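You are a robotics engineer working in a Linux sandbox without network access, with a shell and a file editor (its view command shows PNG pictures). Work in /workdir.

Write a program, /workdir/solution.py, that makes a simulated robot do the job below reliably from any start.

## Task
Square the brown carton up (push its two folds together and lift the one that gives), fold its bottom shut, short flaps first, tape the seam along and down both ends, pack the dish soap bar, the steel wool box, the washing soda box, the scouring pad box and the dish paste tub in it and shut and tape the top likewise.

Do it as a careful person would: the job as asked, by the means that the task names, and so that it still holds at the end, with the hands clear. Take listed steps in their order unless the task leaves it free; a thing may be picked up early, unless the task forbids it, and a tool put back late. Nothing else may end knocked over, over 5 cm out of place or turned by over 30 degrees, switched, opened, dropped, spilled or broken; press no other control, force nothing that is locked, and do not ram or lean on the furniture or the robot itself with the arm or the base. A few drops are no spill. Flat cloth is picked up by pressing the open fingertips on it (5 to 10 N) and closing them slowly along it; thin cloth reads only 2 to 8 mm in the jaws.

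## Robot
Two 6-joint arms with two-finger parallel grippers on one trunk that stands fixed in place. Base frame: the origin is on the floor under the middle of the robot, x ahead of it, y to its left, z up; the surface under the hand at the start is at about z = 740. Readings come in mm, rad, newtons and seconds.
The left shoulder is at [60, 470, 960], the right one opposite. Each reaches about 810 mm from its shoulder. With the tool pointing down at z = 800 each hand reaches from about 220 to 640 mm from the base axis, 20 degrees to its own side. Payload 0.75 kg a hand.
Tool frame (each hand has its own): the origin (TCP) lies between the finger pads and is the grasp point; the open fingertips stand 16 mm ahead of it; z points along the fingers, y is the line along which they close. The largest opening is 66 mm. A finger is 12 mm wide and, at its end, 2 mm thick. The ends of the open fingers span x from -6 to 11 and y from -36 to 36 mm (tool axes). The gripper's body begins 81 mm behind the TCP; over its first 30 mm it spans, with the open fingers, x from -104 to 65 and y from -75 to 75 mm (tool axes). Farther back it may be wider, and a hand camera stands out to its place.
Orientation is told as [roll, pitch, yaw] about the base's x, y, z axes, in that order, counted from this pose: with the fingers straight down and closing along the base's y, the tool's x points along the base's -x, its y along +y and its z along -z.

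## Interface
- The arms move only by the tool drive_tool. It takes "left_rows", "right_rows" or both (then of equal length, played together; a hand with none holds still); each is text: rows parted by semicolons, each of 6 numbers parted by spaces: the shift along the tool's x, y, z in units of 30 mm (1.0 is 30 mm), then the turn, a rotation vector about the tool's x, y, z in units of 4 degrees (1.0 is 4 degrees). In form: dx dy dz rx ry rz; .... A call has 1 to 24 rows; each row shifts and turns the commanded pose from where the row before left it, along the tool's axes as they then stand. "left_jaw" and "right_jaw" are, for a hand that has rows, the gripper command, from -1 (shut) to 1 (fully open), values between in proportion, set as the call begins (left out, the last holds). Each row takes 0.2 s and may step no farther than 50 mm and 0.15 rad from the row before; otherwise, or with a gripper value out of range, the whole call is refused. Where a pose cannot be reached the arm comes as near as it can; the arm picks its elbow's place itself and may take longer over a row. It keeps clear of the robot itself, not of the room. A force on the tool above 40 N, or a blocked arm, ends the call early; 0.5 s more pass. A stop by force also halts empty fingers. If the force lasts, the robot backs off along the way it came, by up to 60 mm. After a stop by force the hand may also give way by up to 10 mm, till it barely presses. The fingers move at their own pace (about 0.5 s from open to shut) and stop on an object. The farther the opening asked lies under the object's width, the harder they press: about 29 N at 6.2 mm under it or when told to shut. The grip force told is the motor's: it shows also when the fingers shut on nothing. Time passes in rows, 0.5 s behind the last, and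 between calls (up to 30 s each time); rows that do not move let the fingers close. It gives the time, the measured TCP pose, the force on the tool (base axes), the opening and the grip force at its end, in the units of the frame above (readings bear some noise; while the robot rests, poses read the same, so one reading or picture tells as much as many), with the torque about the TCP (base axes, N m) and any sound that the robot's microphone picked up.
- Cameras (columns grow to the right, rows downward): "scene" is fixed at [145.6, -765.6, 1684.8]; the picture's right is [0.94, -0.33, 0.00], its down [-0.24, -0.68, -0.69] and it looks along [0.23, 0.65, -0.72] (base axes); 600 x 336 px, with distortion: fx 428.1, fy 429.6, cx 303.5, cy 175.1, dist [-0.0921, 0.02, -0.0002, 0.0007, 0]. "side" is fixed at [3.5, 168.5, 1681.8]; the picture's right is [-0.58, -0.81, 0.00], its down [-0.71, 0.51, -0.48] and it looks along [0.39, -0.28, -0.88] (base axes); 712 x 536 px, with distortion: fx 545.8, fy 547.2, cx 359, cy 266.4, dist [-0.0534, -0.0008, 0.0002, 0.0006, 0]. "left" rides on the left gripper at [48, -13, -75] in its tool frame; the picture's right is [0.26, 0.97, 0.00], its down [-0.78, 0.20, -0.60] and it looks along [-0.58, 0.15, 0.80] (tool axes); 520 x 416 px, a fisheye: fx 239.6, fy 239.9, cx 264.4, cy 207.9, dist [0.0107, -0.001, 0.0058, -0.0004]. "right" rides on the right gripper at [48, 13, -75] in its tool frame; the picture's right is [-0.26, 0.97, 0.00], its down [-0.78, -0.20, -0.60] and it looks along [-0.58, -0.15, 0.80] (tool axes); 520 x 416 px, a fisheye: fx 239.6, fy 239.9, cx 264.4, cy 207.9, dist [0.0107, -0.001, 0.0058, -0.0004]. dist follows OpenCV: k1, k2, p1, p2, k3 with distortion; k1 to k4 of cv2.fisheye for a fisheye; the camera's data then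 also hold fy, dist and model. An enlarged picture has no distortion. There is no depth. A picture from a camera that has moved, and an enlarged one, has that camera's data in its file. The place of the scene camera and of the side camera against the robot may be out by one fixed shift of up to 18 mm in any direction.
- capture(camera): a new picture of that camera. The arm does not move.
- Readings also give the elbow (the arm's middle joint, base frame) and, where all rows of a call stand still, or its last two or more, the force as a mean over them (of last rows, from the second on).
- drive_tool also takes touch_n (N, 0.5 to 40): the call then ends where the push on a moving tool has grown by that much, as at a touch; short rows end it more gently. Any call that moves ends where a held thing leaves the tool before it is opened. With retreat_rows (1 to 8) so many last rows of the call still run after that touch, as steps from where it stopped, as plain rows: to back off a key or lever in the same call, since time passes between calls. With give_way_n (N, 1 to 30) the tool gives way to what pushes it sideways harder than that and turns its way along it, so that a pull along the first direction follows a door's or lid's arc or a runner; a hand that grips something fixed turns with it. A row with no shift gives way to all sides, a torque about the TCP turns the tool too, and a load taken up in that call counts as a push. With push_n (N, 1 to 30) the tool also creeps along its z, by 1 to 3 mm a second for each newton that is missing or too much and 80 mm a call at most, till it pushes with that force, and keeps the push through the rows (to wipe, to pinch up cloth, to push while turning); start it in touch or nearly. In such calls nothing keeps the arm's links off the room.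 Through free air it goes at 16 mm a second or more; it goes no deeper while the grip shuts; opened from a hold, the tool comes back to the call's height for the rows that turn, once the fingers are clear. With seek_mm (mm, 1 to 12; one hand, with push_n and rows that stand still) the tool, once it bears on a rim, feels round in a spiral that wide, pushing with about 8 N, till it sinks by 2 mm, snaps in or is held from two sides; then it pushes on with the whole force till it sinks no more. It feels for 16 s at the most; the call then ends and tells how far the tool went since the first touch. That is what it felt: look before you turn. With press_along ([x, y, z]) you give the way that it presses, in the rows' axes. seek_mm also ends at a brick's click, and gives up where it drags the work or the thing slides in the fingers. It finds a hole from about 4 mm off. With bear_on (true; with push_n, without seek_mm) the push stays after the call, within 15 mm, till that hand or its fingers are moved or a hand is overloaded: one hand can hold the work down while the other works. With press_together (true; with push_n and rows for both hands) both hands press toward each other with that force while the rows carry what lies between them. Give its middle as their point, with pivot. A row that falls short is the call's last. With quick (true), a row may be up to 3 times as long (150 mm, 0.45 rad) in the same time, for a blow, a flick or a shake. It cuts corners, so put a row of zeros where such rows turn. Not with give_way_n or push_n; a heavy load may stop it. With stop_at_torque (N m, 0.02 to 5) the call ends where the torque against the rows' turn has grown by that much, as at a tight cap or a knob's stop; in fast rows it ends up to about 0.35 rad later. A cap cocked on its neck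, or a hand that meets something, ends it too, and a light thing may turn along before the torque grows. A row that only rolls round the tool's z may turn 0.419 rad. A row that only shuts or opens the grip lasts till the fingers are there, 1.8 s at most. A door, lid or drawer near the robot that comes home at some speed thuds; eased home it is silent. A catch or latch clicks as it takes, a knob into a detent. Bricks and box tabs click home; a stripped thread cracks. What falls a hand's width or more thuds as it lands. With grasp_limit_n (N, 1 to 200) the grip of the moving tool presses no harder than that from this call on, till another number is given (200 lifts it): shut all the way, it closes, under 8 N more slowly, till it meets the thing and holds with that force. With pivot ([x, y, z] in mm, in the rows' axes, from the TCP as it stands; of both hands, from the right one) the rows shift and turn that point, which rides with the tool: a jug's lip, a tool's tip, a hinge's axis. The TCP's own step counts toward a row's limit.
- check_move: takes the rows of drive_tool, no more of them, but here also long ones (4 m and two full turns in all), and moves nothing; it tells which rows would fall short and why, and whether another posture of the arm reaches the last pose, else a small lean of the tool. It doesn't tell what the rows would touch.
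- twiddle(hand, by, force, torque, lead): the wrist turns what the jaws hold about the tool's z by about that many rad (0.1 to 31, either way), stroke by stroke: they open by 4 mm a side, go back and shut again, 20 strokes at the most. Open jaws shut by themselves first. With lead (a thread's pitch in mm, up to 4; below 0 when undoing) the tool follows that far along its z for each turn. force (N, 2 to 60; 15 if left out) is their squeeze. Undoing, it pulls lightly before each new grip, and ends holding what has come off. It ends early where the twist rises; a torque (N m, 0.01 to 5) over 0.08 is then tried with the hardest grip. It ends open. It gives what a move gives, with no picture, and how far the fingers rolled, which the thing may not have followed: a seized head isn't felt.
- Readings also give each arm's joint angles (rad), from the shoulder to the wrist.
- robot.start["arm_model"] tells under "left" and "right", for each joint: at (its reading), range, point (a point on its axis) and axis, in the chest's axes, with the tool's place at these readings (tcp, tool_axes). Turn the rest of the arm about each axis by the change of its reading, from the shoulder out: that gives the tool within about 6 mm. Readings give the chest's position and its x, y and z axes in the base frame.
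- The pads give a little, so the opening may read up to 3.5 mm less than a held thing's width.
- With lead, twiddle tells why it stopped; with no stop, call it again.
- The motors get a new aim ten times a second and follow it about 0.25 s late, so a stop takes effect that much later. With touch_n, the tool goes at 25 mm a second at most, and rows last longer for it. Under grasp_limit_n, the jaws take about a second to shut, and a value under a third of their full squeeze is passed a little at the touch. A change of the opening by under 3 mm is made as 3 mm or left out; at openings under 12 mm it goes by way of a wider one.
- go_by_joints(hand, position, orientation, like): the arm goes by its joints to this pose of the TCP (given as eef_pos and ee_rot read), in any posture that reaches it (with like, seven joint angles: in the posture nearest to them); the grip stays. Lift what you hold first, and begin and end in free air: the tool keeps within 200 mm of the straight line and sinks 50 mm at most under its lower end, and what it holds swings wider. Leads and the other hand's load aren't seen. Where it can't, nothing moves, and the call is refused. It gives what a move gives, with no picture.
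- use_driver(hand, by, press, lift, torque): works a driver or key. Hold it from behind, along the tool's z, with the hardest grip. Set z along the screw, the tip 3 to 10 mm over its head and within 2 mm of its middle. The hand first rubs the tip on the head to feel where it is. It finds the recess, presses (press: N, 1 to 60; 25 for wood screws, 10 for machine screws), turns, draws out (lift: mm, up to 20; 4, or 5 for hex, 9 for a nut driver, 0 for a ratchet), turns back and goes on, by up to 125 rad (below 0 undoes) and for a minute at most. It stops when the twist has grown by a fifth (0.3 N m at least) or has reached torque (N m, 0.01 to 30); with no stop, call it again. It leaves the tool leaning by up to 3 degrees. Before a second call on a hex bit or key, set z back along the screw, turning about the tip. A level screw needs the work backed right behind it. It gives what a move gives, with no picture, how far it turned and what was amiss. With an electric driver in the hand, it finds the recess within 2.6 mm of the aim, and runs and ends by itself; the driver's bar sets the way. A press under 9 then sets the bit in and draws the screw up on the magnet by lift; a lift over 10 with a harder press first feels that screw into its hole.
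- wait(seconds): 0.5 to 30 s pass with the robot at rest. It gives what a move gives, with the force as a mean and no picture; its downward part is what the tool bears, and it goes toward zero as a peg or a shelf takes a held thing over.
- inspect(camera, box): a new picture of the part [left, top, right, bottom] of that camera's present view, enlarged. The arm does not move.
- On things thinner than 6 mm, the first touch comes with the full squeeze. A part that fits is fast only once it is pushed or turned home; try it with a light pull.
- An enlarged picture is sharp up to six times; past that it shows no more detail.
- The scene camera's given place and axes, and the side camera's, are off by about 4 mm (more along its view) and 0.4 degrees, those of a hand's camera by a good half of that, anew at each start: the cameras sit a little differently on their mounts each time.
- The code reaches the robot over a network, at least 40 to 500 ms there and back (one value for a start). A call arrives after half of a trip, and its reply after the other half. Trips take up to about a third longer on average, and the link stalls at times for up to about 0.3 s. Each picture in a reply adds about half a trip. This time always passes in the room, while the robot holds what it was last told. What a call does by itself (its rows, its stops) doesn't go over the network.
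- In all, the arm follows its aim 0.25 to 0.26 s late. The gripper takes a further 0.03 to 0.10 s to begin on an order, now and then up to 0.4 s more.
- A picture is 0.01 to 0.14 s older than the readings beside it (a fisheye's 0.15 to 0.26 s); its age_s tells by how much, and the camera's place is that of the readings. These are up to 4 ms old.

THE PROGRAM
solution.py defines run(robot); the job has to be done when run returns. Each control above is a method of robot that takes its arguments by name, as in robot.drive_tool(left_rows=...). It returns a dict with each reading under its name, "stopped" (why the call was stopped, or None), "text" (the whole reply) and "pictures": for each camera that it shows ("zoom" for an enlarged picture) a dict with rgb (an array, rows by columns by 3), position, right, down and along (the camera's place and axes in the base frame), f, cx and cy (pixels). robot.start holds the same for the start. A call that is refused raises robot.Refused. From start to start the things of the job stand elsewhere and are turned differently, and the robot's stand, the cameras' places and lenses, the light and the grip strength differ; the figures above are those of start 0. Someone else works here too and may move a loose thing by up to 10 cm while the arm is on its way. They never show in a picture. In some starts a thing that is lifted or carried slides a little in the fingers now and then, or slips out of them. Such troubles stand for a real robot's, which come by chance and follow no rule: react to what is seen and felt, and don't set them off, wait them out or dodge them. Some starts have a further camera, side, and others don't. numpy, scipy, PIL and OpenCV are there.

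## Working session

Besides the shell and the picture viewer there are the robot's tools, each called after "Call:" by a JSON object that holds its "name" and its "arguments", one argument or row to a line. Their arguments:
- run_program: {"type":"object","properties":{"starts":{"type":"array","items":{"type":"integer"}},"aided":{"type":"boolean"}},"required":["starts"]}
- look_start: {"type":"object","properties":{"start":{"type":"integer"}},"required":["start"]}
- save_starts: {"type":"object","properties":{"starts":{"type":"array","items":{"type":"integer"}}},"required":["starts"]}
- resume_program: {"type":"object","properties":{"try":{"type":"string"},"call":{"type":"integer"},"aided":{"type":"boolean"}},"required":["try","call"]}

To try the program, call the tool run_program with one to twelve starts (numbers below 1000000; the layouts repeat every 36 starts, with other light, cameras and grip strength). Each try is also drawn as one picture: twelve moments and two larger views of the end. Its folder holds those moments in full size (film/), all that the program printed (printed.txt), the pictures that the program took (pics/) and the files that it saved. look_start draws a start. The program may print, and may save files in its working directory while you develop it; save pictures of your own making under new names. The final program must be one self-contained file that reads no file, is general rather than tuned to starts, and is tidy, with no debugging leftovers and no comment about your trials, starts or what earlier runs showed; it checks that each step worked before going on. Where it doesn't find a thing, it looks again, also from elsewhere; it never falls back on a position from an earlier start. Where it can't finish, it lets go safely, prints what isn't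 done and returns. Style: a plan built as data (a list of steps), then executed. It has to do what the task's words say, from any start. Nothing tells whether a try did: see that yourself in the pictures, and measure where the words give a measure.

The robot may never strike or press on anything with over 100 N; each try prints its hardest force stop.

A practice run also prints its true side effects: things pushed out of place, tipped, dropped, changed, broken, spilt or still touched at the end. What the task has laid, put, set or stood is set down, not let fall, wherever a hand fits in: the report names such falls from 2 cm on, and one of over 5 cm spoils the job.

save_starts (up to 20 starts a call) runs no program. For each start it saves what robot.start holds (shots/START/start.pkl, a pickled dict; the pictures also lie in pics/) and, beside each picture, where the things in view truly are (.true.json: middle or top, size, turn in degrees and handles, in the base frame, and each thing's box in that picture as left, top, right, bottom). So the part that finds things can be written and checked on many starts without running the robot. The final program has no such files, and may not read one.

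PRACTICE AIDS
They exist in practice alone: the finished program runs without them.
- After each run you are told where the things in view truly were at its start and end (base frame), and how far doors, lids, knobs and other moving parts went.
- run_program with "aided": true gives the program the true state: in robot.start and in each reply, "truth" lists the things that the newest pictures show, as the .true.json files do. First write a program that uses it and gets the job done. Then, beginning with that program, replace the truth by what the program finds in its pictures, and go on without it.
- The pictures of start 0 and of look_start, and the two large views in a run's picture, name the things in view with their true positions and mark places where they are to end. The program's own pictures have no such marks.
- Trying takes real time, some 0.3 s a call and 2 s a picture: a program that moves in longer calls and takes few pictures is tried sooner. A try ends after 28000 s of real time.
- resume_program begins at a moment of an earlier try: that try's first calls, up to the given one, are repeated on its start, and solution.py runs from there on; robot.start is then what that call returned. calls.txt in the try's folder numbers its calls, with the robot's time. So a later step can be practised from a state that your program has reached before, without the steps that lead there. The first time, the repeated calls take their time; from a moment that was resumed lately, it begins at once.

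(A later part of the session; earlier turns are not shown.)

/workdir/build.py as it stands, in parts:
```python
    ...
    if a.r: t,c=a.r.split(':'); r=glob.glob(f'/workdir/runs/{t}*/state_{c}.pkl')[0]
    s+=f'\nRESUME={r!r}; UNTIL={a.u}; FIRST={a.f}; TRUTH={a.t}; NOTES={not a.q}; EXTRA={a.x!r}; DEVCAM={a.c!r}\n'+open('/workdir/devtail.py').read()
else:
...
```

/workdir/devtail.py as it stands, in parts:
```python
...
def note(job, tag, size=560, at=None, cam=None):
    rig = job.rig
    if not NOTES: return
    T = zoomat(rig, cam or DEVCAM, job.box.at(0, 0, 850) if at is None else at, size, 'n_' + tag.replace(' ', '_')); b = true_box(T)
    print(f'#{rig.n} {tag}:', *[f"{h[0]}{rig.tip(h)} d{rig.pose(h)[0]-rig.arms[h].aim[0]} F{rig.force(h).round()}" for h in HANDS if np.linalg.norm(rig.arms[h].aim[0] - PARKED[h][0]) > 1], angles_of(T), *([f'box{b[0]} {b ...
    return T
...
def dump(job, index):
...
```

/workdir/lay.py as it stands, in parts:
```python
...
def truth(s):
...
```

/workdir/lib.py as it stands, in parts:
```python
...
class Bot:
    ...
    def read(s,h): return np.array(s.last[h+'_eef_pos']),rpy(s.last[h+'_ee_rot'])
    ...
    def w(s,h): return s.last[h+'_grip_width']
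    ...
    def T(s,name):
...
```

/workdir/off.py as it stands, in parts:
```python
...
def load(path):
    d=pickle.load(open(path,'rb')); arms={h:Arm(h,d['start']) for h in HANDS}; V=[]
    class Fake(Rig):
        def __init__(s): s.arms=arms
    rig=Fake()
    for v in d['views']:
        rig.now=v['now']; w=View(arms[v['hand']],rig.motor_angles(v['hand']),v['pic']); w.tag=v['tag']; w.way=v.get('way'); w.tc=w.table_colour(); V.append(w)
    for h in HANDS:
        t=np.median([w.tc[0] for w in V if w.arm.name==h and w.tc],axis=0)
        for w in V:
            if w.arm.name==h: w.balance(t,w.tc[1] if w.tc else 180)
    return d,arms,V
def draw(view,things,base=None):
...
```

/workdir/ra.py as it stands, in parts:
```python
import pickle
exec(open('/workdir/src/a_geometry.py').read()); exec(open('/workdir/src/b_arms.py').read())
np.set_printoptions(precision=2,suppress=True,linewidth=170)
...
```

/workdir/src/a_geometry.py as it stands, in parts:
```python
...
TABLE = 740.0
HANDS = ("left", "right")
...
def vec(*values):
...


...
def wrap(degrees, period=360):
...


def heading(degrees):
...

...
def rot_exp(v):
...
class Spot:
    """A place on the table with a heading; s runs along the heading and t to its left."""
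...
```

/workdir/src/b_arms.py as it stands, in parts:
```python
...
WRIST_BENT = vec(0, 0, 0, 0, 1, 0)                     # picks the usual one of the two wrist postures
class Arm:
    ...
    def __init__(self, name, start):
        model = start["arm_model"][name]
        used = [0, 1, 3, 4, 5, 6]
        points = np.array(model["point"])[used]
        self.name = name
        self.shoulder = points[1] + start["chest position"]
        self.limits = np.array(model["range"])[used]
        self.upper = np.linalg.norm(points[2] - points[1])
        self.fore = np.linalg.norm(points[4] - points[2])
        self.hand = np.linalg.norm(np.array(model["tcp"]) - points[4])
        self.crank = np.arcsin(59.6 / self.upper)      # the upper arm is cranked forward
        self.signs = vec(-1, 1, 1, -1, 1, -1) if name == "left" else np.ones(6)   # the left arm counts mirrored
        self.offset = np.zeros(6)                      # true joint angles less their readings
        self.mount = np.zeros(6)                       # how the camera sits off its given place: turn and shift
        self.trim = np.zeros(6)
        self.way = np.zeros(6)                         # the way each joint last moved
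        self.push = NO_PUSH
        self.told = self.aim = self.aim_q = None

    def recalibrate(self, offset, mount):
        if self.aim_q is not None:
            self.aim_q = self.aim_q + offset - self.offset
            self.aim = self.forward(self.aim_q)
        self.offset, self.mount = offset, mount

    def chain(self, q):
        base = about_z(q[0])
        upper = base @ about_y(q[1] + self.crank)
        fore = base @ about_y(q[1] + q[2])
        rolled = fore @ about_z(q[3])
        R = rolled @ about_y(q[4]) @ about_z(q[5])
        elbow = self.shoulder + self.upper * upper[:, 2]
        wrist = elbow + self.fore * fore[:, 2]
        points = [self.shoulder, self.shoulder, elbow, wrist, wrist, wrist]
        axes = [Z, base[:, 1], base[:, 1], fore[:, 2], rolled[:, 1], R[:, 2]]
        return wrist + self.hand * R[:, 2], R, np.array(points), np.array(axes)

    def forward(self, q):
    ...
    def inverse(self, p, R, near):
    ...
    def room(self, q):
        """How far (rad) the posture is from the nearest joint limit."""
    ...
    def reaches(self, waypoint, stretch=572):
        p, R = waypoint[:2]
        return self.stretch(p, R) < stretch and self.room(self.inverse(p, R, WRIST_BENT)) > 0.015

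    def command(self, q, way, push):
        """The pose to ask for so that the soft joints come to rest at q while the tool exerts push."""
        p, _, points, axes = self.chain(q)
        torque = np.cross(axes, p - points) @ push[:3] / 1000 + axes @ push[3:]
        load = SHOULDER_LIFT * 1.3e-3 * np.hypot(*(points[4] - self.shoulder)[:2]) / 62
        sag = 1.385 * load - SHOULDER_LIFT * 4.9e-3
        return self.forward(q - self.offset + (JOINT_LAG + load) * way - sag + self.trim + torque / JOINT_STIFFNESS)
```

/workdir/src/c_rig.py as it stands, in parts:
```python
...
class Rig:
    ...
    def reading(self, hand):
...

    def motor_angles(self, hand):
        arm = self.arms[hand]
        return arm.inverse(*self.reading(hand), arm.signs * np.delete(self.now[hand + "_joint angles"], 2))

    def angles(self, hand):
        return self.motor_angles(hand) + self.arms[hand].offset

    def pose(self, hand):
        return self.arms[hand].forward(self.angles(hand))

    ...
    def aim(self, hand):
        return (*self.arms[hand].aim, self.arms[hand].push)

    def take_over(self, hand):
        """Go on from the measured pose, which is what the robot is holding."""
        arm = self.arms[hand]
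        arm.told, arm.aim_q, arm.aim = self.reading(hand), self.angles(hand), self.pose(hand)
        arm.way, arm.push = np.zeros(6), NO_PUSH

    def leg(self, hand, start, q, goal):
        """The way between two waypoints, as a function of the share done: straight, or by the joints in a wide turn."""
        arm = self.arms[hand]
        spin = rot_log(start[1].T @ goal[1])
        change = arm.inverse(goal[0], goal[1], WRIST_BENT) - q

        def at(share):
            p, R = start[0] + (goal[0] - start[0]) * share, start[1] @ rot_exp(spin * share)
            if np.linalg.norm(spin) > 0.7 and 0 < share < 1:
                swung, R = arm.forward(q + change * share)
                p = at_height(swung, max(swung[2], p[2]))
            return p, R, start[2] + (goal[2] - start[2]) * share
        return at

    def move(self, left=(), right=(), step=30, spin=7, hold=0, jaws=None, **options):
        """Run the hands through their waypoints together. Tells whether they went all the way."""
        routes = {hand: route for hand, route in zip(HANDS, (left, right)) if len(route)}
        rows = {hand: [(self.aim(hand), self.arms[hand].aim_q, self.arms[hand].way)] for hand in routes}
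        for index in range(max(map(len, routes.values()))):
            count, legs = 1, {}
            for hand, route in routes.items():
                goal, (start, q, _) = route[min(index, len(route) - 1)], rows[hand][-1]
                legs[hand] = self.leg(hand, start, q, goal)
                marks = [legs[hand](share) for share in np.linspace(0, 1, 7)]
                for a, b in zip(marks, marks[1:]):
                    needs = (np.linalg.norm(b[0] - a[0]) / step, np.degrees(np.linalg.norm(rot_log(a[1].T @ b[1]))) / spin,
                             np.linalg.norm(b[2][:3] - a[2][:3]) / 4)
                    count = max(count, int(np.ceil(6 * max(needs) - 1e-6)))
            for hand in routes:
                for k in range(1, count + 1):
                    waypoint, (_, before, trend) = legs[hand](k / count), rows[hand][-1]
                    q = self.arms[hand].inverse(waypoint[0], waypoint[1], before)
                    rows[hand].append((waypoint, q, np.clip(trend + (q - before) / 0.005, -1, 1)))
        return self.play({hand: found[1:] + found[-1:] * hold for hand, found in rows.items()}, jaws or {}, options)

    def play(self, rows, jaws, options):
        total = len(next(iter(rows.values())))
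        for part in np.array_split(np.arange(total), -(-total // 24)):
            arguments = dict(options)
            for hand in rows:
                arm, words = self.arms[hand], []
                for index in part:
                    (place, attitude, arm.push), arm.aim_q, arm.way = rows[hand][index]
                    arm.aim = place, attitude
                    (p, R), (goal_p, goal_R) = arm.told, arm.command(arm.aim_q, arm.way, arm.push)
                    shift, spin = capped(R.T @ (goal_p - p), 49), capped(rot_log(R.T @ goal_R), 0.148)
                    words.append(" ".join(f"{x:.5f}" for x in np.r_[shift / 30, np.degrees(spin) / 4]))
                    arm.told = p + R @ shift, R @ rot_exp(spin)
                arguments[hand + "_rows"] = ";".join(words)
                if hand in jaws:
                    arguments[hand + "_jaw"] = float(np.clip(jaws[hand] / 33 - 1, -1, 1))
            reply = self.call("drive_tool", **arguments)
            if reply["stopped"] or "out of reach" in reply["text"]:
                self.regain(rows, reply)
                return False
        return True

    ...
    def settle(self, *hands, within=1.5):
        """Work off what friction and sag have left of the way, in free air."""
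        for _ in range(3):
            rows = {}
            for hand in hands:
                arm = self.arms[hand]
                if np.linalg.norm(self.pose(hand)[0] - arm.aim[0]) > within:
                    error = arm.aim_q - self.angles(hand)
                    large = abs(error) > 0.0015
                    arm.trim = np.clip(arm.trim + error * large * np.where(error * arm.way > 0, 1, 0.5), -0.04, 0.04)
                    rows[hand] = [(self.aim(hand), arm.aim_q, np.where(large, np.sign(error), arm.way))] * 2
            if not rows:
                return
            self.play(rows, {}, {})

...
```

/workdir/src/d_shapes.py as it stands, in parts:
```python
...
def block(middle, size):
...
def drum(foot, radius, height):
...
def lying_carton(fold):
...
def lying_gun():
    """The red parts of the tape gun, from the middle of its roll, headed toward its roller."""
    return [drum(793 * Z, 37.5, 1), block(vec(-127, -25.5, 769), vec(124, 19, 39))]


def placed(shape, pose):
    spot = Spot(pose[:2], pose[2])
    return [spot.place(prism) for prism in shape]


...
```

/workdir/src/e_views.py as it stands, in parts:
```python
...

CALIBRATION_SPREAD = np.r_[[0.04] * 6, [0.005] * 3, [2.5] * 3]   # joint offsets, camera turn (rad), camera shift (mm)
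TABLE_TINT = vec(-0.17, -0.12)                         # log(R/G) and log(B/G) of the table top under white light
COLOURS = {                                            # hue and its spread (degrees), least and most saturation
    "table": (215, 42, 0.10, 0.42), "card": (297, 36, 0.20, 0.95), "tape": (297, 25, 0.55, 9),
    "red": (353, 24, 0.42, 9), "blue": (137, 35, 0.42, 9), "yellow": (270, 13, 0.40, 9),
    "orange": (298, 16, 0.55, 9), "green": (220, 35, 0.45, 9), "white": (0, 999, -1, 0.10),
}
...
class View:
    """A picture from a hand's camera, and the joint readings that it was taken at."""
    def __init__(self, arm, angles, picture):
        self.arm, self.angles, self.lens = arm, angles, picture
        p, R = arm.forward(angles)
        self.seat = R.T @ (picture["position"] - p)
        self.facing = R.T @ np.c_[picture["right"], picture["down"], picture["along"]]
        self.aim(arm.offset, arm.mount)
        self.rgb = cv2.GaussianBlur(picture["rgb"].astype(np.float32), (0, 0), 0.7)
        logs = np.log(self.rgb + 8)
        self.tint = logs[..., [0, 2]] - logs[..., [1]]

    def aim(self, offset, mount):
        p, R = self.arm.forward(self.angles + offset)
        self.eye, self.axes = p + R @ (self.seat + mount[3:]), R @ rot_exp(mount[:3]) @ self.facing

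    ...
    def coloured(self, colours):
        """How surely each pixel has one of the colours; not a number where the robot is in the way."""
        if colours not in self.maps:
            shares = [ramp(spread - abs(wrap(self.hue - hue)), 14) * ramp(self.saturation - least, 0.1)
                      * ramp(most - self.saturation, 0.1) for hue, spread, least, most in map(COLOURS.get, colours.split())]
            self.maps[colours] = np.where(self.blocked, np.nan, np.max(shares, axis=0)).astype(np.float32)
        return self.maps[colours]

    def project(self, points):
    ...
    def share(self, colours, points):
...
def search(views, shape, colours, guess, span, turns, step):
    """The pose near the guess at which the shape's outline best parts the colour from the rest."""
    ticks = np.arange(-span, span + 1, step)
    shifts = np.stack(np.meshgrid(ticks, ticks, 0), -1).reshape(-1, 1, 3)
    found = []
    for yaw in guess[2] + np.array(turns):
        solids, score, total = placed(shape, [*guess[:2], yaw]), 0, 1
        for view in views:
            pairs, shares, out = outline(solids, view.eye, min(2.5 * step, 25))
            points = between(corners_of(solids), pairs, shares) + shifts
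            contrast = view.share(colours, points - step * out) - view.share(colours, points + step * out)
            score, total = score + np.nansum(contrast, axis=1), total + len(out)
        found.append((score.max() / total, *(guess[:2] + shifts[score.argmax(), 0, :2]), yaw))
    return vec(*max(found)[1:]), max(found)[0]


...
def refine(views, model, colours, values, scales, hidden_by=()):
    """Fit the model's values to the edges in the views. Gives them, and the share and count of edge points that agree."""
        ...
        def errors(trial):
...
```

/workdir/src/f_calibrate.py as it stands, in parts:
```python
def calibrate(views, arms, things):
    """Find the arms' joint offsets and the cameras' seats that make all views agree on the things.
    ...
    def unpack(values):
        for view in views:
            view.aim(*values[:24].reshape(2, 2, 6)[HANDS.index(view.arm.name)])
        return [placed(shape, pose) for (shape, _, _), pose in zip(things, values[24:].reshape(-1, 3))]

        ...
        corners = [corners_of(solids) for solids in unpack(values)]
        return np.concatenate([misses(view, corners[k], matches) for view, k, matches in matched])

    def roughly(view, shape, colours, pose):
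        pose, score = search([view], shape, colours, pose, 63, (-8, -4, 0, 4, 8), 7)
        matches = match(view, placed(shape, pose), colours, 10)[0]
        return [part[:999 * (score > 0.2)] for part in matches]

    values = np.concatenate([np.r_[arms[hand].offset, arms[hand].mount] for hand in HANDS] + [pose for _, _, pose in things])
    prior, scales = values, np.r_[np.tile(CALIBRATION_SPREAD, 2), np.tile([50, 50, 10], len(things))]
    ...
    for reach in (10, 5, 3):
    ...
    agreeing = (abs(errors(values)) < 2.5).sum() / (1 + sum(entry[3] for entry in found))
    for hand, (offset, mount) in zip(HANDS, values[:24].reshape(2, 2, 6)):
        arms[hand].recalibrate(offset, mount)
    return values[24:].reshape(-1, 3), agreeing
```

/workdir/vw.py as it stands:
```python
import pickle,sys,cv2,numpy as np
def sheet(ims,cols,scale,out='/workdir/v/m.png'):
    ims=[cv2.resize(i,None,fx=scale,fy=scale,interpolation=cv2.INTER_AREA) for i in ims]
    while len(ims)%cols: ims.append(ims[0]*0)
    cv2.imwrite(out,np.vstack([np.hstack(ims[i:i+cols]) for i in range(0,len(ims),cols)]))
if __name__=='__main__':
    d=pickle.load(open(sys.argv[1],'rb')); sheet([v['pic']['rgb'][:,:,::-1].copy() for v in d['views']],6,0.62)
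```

```bash
cd /workdir && python3 - <<'E'
p='/workdir/src/b_arms.py'; s=open(p).read()
s=s.replace('''        self.offset = np.zeros(6)                      # true joint angles less their readings
        self.mount = np.zeros(6)                       # how the camera sits off its given place: turn and shift
''','''        self.set_errors(np.zeros(17))
''')
a=s.index('    def recalibrate'); b=s.index('    def chain')
s=s[:a]+'''    def set_errors(self, errors):
        """How the real arm departs from its drawing: in its joints, at its base and in its camera's seat."""
        self.errors, self.offset, self.base_shift, self.seat_shift = errors, errors[:6], errors[8:11], errors[14:]
        self.base_tilt, self.seat_turn = rot_exp([*errors[6:8], 0]), rot_exp(errors[11:14])

    def true_pose(self, q):
        """Where the tool truly is at these motor angles."""
        p, R = self.forward(q + self.offset)
        return self.shoulder + self.base_shift + self.base_tilt @ (p - self.shoulder), self.base_tilt @ R

    def true_angles(self, p, R, near=WRIST_BENT):
        """The motor angles that truly bring the tool to the pose."""
        p = self.shoulder + (p - self.shoulder - self.base_shift) @ self.base_tilt
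        return self.inverse(p, self.base_tilt.T @ R, near) - self.offset

'''+s[b:]
s=s.replace("self.room(self.inverse(p, R, WRIST_BENT))","self.room(self.true_angles(p, R))").replace("self.forward(q - self.offset + (JOINT","self.forward(q + (JOINT")
s=s.replace("        self.told = self.aim = self.aim_q = None","        self.told = self.aim_q = None")
open(p,'w').write(s)
p='/workdir/src/c_rig.py'; s=open(p).read()
s=s.replace("    def motor_angles(self, hand):","    def angles(self, hand):").replace('''    def angles(self, hand):
        return self.motor_angles(hand) + self.arms[hand].offset

''','')
s=s.replace("self.arms[hand].forward(self.angles(hand))","self.arms[hand].true_pose(self.angles(hand))")
s=s.replace("return (*self.arms[hand].aim, self.arms[hand].push)","arm = self.arms[hand]\n        return (*arm.true_pose(arm.aim_q), arm.push)")
s=s.replace("arm.told, arm.aim_q, arm.aim = self.reading(hand), self.angles(hand), self.pose(hand)","arm.told, arm.aim_q = self.reading(hand), self.angles(hand)")
s=s.replace("arm.inverse(goal[0], goal[1], WRIST_BENT) - q","arm.true_angles(*goal[:2]) - q").replace("arm.forward(q + change * share)","arm.true_pose(q + change * share)")
s=s.replace("self.arms[hand].inverse(waypoint[0], waypoint[1], before)","self.arms[hand].true_angles(*waypoint[:2], before)")
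s=s.replace("""                    (place, attitude, arm.push), arm.aim_q, arm.way = rows[hand][index]
                    arm.aim = place, attitude
""","""                    (_, _, arm.push), arm.aim_q, arm.way = rows[hand][index]
""")
s=s.replace("self.pose(hand)[0] - arm.aim[0]","self.pose(hand)[0] - self.aim(hand)[0]")
open(p,'w').write(s)
p='/workdir/src/e_views.py'; s=open(p).read()
s=s.replace("self.aim(arm.offset, arm.mount)","self.locate()").replace('''    def aim(self, offset, mount):
        p, R = self.arm.forward(self.angles + offset)
        self.eye, self.axes = p + R @ (self.seat + mount[3:]), R @ rot_exp(mount[:3]) @ self.facing''','''    def locate(self):
        p, R = self.arm.true_pose(self.angles)
        self.eye, self.axes = p + R @ (self.seat + self.arm.seat_shift), R @ self.arm.seat_turn @ self.facing''')
s=s.replace("CALIBRATION_SPREAD = np.r_[[0.04] * 6, [0.005] * 3, [2.5] * 3]   # joint offsets, camera turn (rad), camera shift (mm)\n","ARM_ERRORS = np.r_[[0.04] * 6, [0.008] * 2, [3.0] * 3, [0.005] * 3, [2.5] * 3]   # their usual sizes\n")
open(p,'w').write(s)
p='/workdir/src/f_calibrate.py'; s=open(p).read()
s=s.replace('''        for view in views:
            view.aim(*values[:24].reshape(2, 2, 6)[HANDS.index(view.arm.name)])
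''','''        for hand, errors in zip(HANDS, values[:34].reshape(2, 17)):
            arms[hand].set_errors(errors)
        for view in views:
            view.locate()
''').replace("values[24:]","values[34:]").replace("np.r_[arms[hand].offset, arms[hand].mount]","arms[hand].errors").replace("CALIBRATION_SPREAD","ARM_ERRORS")
s=s.replace('''    for hand, (offset, mount) in zip(HANDS, values[:24].reshape(2, 2, 6)):
        arms[hand].recalibrate(offset, mount)
''','')
open(p,'w').write(s)
p='/workdir/src/d_shapes.py'; s=open(p).read()
s=s.replace("drum(793 * Z, 37.5, 1), block(vec(-127, -25.5, 769), vec(124, 19, 39))","drum(793.5 * Z, 37.3, 1), block(vec(-125, -26, 769), vec(127, 18.5, 35))")
open(p,'w').write(s)
for p in ('off.py','devtail.py'):
    s=open(p).read().replace('motor_angles','angles').replace('rig.arms[h].aim[0]','rig.aim(h)[0]'); open(p,'w').write(s)
E
cat > /tmp/t6.py <<'E'
exec(open('/workdir/off.py').read())
from lay import truth
ims=[]; out={}
for s in (20,41,24,87):
    d,arms,V=load(f'runs/062_start{s}/views.pkl'); T=truth(s); T.update(d['truth'])
    flat=lying_carton(2); t=T['brown carton']; yaw=t['yaw']+180; cp=np.r_[(vec(*t['centre'])-70*heading(yaw))[:2],yaw]; g=T['red tape gun']; gp=np.r_[Spot(g['centre'],g['yaw']).at(34.4,9.5,0)[:2],g['yaw']]
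    P,ag=calibrate(V,arms,[(flat,'card',cp),(lying_gun(),'red',gp)]); out[s]=({h:arms[h].errors for h in HANDS},P)
    for h in HANDS:
        W=[w for w in V if w.arm.name==h]; a=arms[h]; print(s,h,a.base_shift,a.seat_shift,np.degrees(a.errors[6:8]))
        im=np.max([w.lens['rgb'] for w in W],axis=0)[:,:,::-1]; im=cv2.resize(np.clip(im*1.5,0,255).astype(np.uint8),None,fx=4,fy=4,interpolation=cv2.INTER_CUBIC); w=W[0]; p,R=a.true_pose(w.angles); tiles=[]
        for y in (-33,33):
            Q=p+np.array([(9,y,16),(-3,y,16)])@R.T; w.locate(); uv=w.project(Q); e=a.errors; z=e.copy(); z[11:]=0; a.set_errors(z); w.locate(); u0=w.project(Q); a.set_errors(e)
            for u in uv: cv2.circle(im,tuple(np.int32(u*4+1.5)),3,(255,0,255),-1)
            for u in u0: cv2.circle(im,tuple(np.int32(u*4+1.5)),3,(0,200,0),-1)
            c=np.int32(u0.mean(0)*4); tiles.append(im[c[1]-110:c[1]+110,c[0]-110:c[0]+110])
        ims+=tiles
pickle.dump(out,open('/tmp/cal.pkl','wb')); sheet(ims,8,1)
E
time python3 /tmp/t6.py
```

```text
20 left [-0.1  0.7 -2.9] [-0.1 -3.7 -3.5] [ 0.1 -0.6]
20 right [ 0.1 -0.7 -6.1] [-2.6  1.   2.2] [0.3 0.2]
41 left [-0.1  3.1 -2.8] [-1.1 -0.2 -3.9] [ 0.1 -0.2]
41 right [ 0.1 -3.  -3.9] [ 1.  -0.6 -0.8] [0.4 0.3]
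24 left [ 0.   0.5 -2.6] [-0.  -0.4 -1.9] [-0.1 -0.2]
24 right [-0.1 -0.5 -4.4] [ 0.9 -0.9  3.6] [0.2 0.1]
87 left [-0.  -0.8 -3.4] [-0.7  1.8 -0.1] [ 0.  -0.7]
87 right [ 0.1  0.8 -4.2] [ 0.3 -1.2 -0. ] [0.1 0.1]
real	0m50.598s
user	0m53.127s
sys	0m1.159s
```

View /workdir/v/m.png

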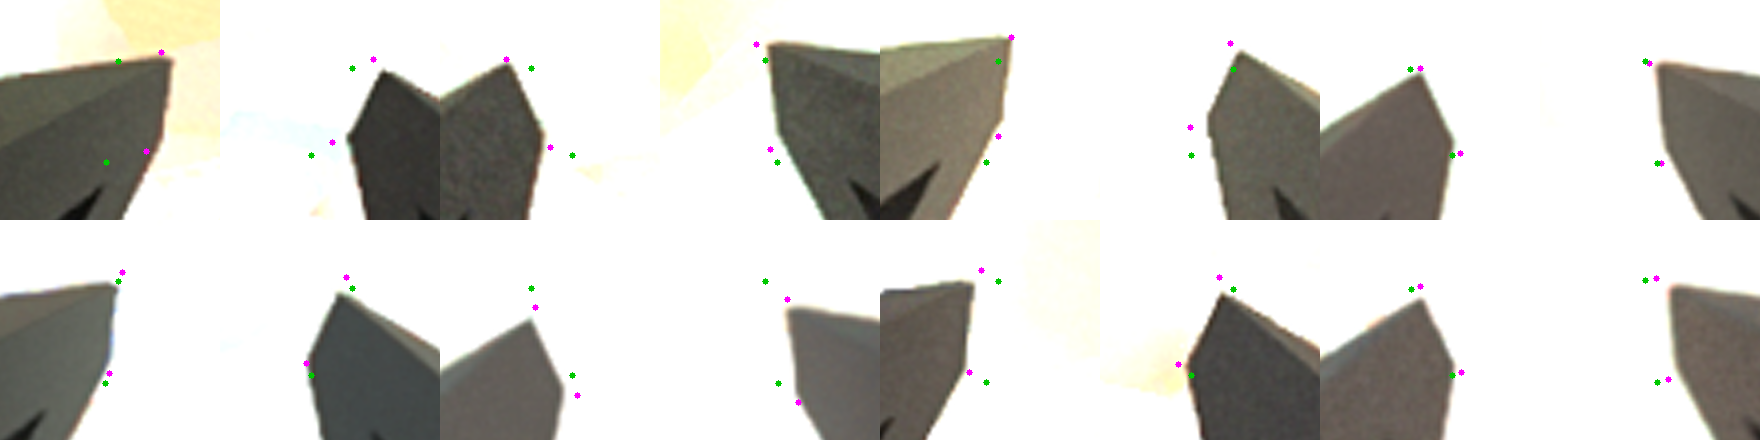

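```bash
cd /workdir
cat >> src/d_shapes.py <<'E'
E
python3 - <<'E'
p='/workdir/src/d_shapes.py'; s=open(p).read()
s=s.replace('''def placed(''','''class Good:
    """One of the things to pack."""

    def __init__(self, name, size, colour, also="", is_round=False):
        self.name, self.size, self.is_round = name, vec(*size), is_round
        self.colour, self.colours = colour, colour + " " + also

    def shape(self, foot=TABLE):
        if self.is_round:
            return [drum(foot * Z, self.size[0] / 2, self.size[2])]
        return [block((foot + self.size[2] / 2) * Z, self.size)]


SOAP = Good("dish soap bar", (80, 50, 30), "yellow", "green white")
WOOL = Good("steel wool box", (75, 50, 40), "blue", "white")
SODA = Good("washing soda box", (70, 45, 36), "red", "white")
PADS = Good("scouring pad box", (80, 50, 38), "green", "white")
TUB = Good("dish paste tub", (57, 57, 38), "orange", is_round=True)
GOODS = (SODA, WOOL, SOAP, TUB, PADS)


def placed(''')
open(p,'w').write(s)
p='/workdir/src/e_views.py'; s=open(p).read()
s=s.replace('''            shares = [ramp''','''            names = colours.split()
            shares = [ramp''').replace("map(COLOURS.get, colours.split())]","map(COLOURS.get, names)]")
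open(p,'w').write(s)
E
cat > /tmp/t7.py <<'E'
exec(open('/workdir/off.py').read())
from lay import truth
CAL=pickle.load(open('/tmp/cal.pkl','rb')); ims=[]
_col=View.coloured
def col(s,c):
    if c=='thing':
        if c not in s.maps: s.maps[c]=1-_col(s,'table')
        return s.maps[c]
    return _col(s,c)
View.coloured=col
for s in (20,41,24,87):
    d,arms,V=load(f'runs/062_start{s}/views.pkl'); T=truth(s); T.update(d['truth'])
    for h in HANDS: arms[h].set_errors(CAL[s][0][h])
    for w in V: w.locate()
    t=T['brown carton']; yaw=t['yaw']+180; gauge=np.r_[CAL[s][1][0][:2]-(vec(*t['centre'])-70*heading(yaw))[:2],0]
    W=[w for w in V if w.arm.name=='right']; th=[]
    xs,ys=np.arange(230,800,5.),np.arange(-480,200,5.); G=np.stack(np.meshgrid(xs,ys,762,indexing='ij'),-1)[:,:,0]
    for g in GOODS:
        m=np.array([w.share(g.colour,G) for w in W]); m=(np.nansum(m,0)/(np.isfinite(m).sum(0)+1)).astype(np.float32); r=cv2.GaussianBlur(m,(0,0),3)-cv2.GaussianBlur(m,(0,0),9)*1.3
        t=T[g.name]; tp=np.r_[t['centre'][:2],t['yaw']]+gauge; line=''
        for k in range(3):
            i,j=np.unravel_index(r.argmax(),r.shape); pk=r.max(); c=G[i,j]; r[np.hypot(G[...,0]-c[0],G[...,1]-c[1])<50]=-1
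            line+=f' [{pk:.2f} d{np.linalg.norm(c[:2]-tp[:2]):.0f}]'
        near=sorted(W,key=lambda w:np.linalg.norm(w.eye-np.r_[tp[:2],760]))[:5]
        for c in (g.colours,'thing'):
            p,sc=search(near,g.shape(),c,np.r_[tp[:2]+8,90],20,[0] if g.is_round else range(-90,90,15),5)
            p,ag,n=refine(near,lambda v:placed(g.shape(),v),c,p,vec(10,10,15)); e=p-tp; e[2]=0 if g.is_round else wrap(e[2],180); line+=f' | {sc:.2f} {e} {ag:.2f} {n}'
        print(s,g.name[-8:],line); th.append((placed(g.shape(),p),'thing'))
    ims.append(draw(V[19],th)[:560,200:840]);ims.append(draw(V[13],th)[:560,:640])
sheet(ims,4,0.75)
E
time python3 /tmp/t7.py
```

```text
20 soda box  [0.40 d209] [0.37 d253] [0.36 d347] | 0.31 [-1.7 -0.9 -1.1] 0.66 72 | 0.40 [-0.7 -0.7 -1.5] 0.87 95
20 wool box  [0.20 d124] [0.19 d27] [0.17 d137] | 0.19 [ 0.5 -0.7 -0.3] 0.39 42 | 0.35 [-0.1 -0.6  1.4] 0.79 85
20 soap bar  [0.32 d10] [0.18 d40] [0.00 d211] | 0.21 [-0.4 -0.9  1.2] 0.62 48 | 0.24 [-0.4 -0.8  1.1] 0.69 54
20 aste tub  [0.47 d4] [0.36 d339] [0.18 d389] | 0.41 [ 3.  -2.2  0. ] 0.64 62 | 0.50 [ 2.4 -1.9  0. ] 0.71 71
20  pad box  [0.13 d8] [0.11 d263] [0.02 d50] | 0.35 [-2.3 -0.3 -0.6] 0.54 95 | 0.33 [-2.2 -0.4 -0.6] 0.59 103
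41 soda box  [0.26 d235] [0.25 d360] [0.22 d22] | 0.40 [-2.1 -1.4 -1.4] 0.76 115 | 0.47 [-1.7 -1.6 -1.6] 0.92 142
41 wool box  [0.21 d23] [0.19 d136] [0.17 d30] | 0.26 [-1.7 -1.2  0. ] 0.78 90 | 0.31 [-1.4 -1.1 -0.1] 0.88 101
41 soap bar  [0.15 d21] [0.13 d29] [0.00 d357] | 0.16 [-2.5  0.2 -0.4] 0.38 38 | 0.18 [-2.7  0.2 -0.5] 0.44 44
41 aste tub  [0.36 d287] [0.36 d19] [0.20 d270] | 0.34 [ 2.1 -3.3  0. ] 0.59 67 | 0.56 [ 0.8 -3.1  0. ] 0.80 91
41  pad box  [0.13 d14] [0.10 d269] [0.02 d241] | 0.26 [-4.1 -3.2 -1. ] 0.42 62 | 0.29 [-3.9 -1.9 -0.7] 0.46 68
24 soda box  [0.39 d207] [0.39 d251] [0.27 d20] | 0.32 [-5.6 -1.5  0.5] 0.70 89 | 0.45 [-4.4 -1.5  0.2] 0.81 104
24 wool box  [0.23 d27] [0.16 d156] [0.16 d24] | 0.50 [-3.8 -1.8 -0.6] 0.84 163 | 0.53 [-3.7 -1.6 -0.7] 0.86 168
24 soap bar  [0.27 d31] [0.21 d19] [0.00 d330] | 0.38 [-4.5 -0.7 -0.5] 0.79 112 | 0.44 [-4.5 -0.8 -0.4] 0.84 118
24 aste tub  [0.49 d3] [0.31 d414] [0.18 d443] | 0.54 [-4.7 -2.4  0. ] 0.77 111 | 0.72 [-4.2 -3.   0. ] 0.88 125
24  pad box  [0.09 d15] [0.07 d322] [0.02 d293] | 0.52 [-3.5 -3.  -0.4] 0.74 156 | 0.53 [-3.5 -3.  -0.4] 0.75 158
87 soda box  [0.40 d224] [0.39 d263] [0.28 d21] | 0.48 [-0.4  0.1  0.1] 0.80 132 | 0.52 [ 0.1  0.2 -0.4] 0.86 148
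87 wool box  [0.25 d30] [0.21 d164] [0.17 d21] | 0.26 [-1.6  0.7 -0.8] 0.69 75 | 0.31 [ 0.1  0.9 -2.9] 0.69 77
87 soap bar  [0.26 d19] [0.26 d32] [0.00 d465] | 0.16 [-1.2 -1.4 -0.1] 0.77 41 | 0.20 [-1.2  0.2  0.3] 0.96 51
87 aste tub  [0.50 d3] [0.31 d319] [0.19 d324] | 0.42 [1.2 0.  0. ] 0.88 112 | 0.60 [ 0.4 -0.   0. ] 0.86 111
87  pad box  [0.11 d13] [0.07 d314] [0.02 d334] | 0.36 [-1.6  0.3 -0.1] 0.60 119 | 0.37 [-1.5  0.2 -0.1] 0.57 113
real	0m18.625s
user	0m17.677s
sys	0m1.089s
```

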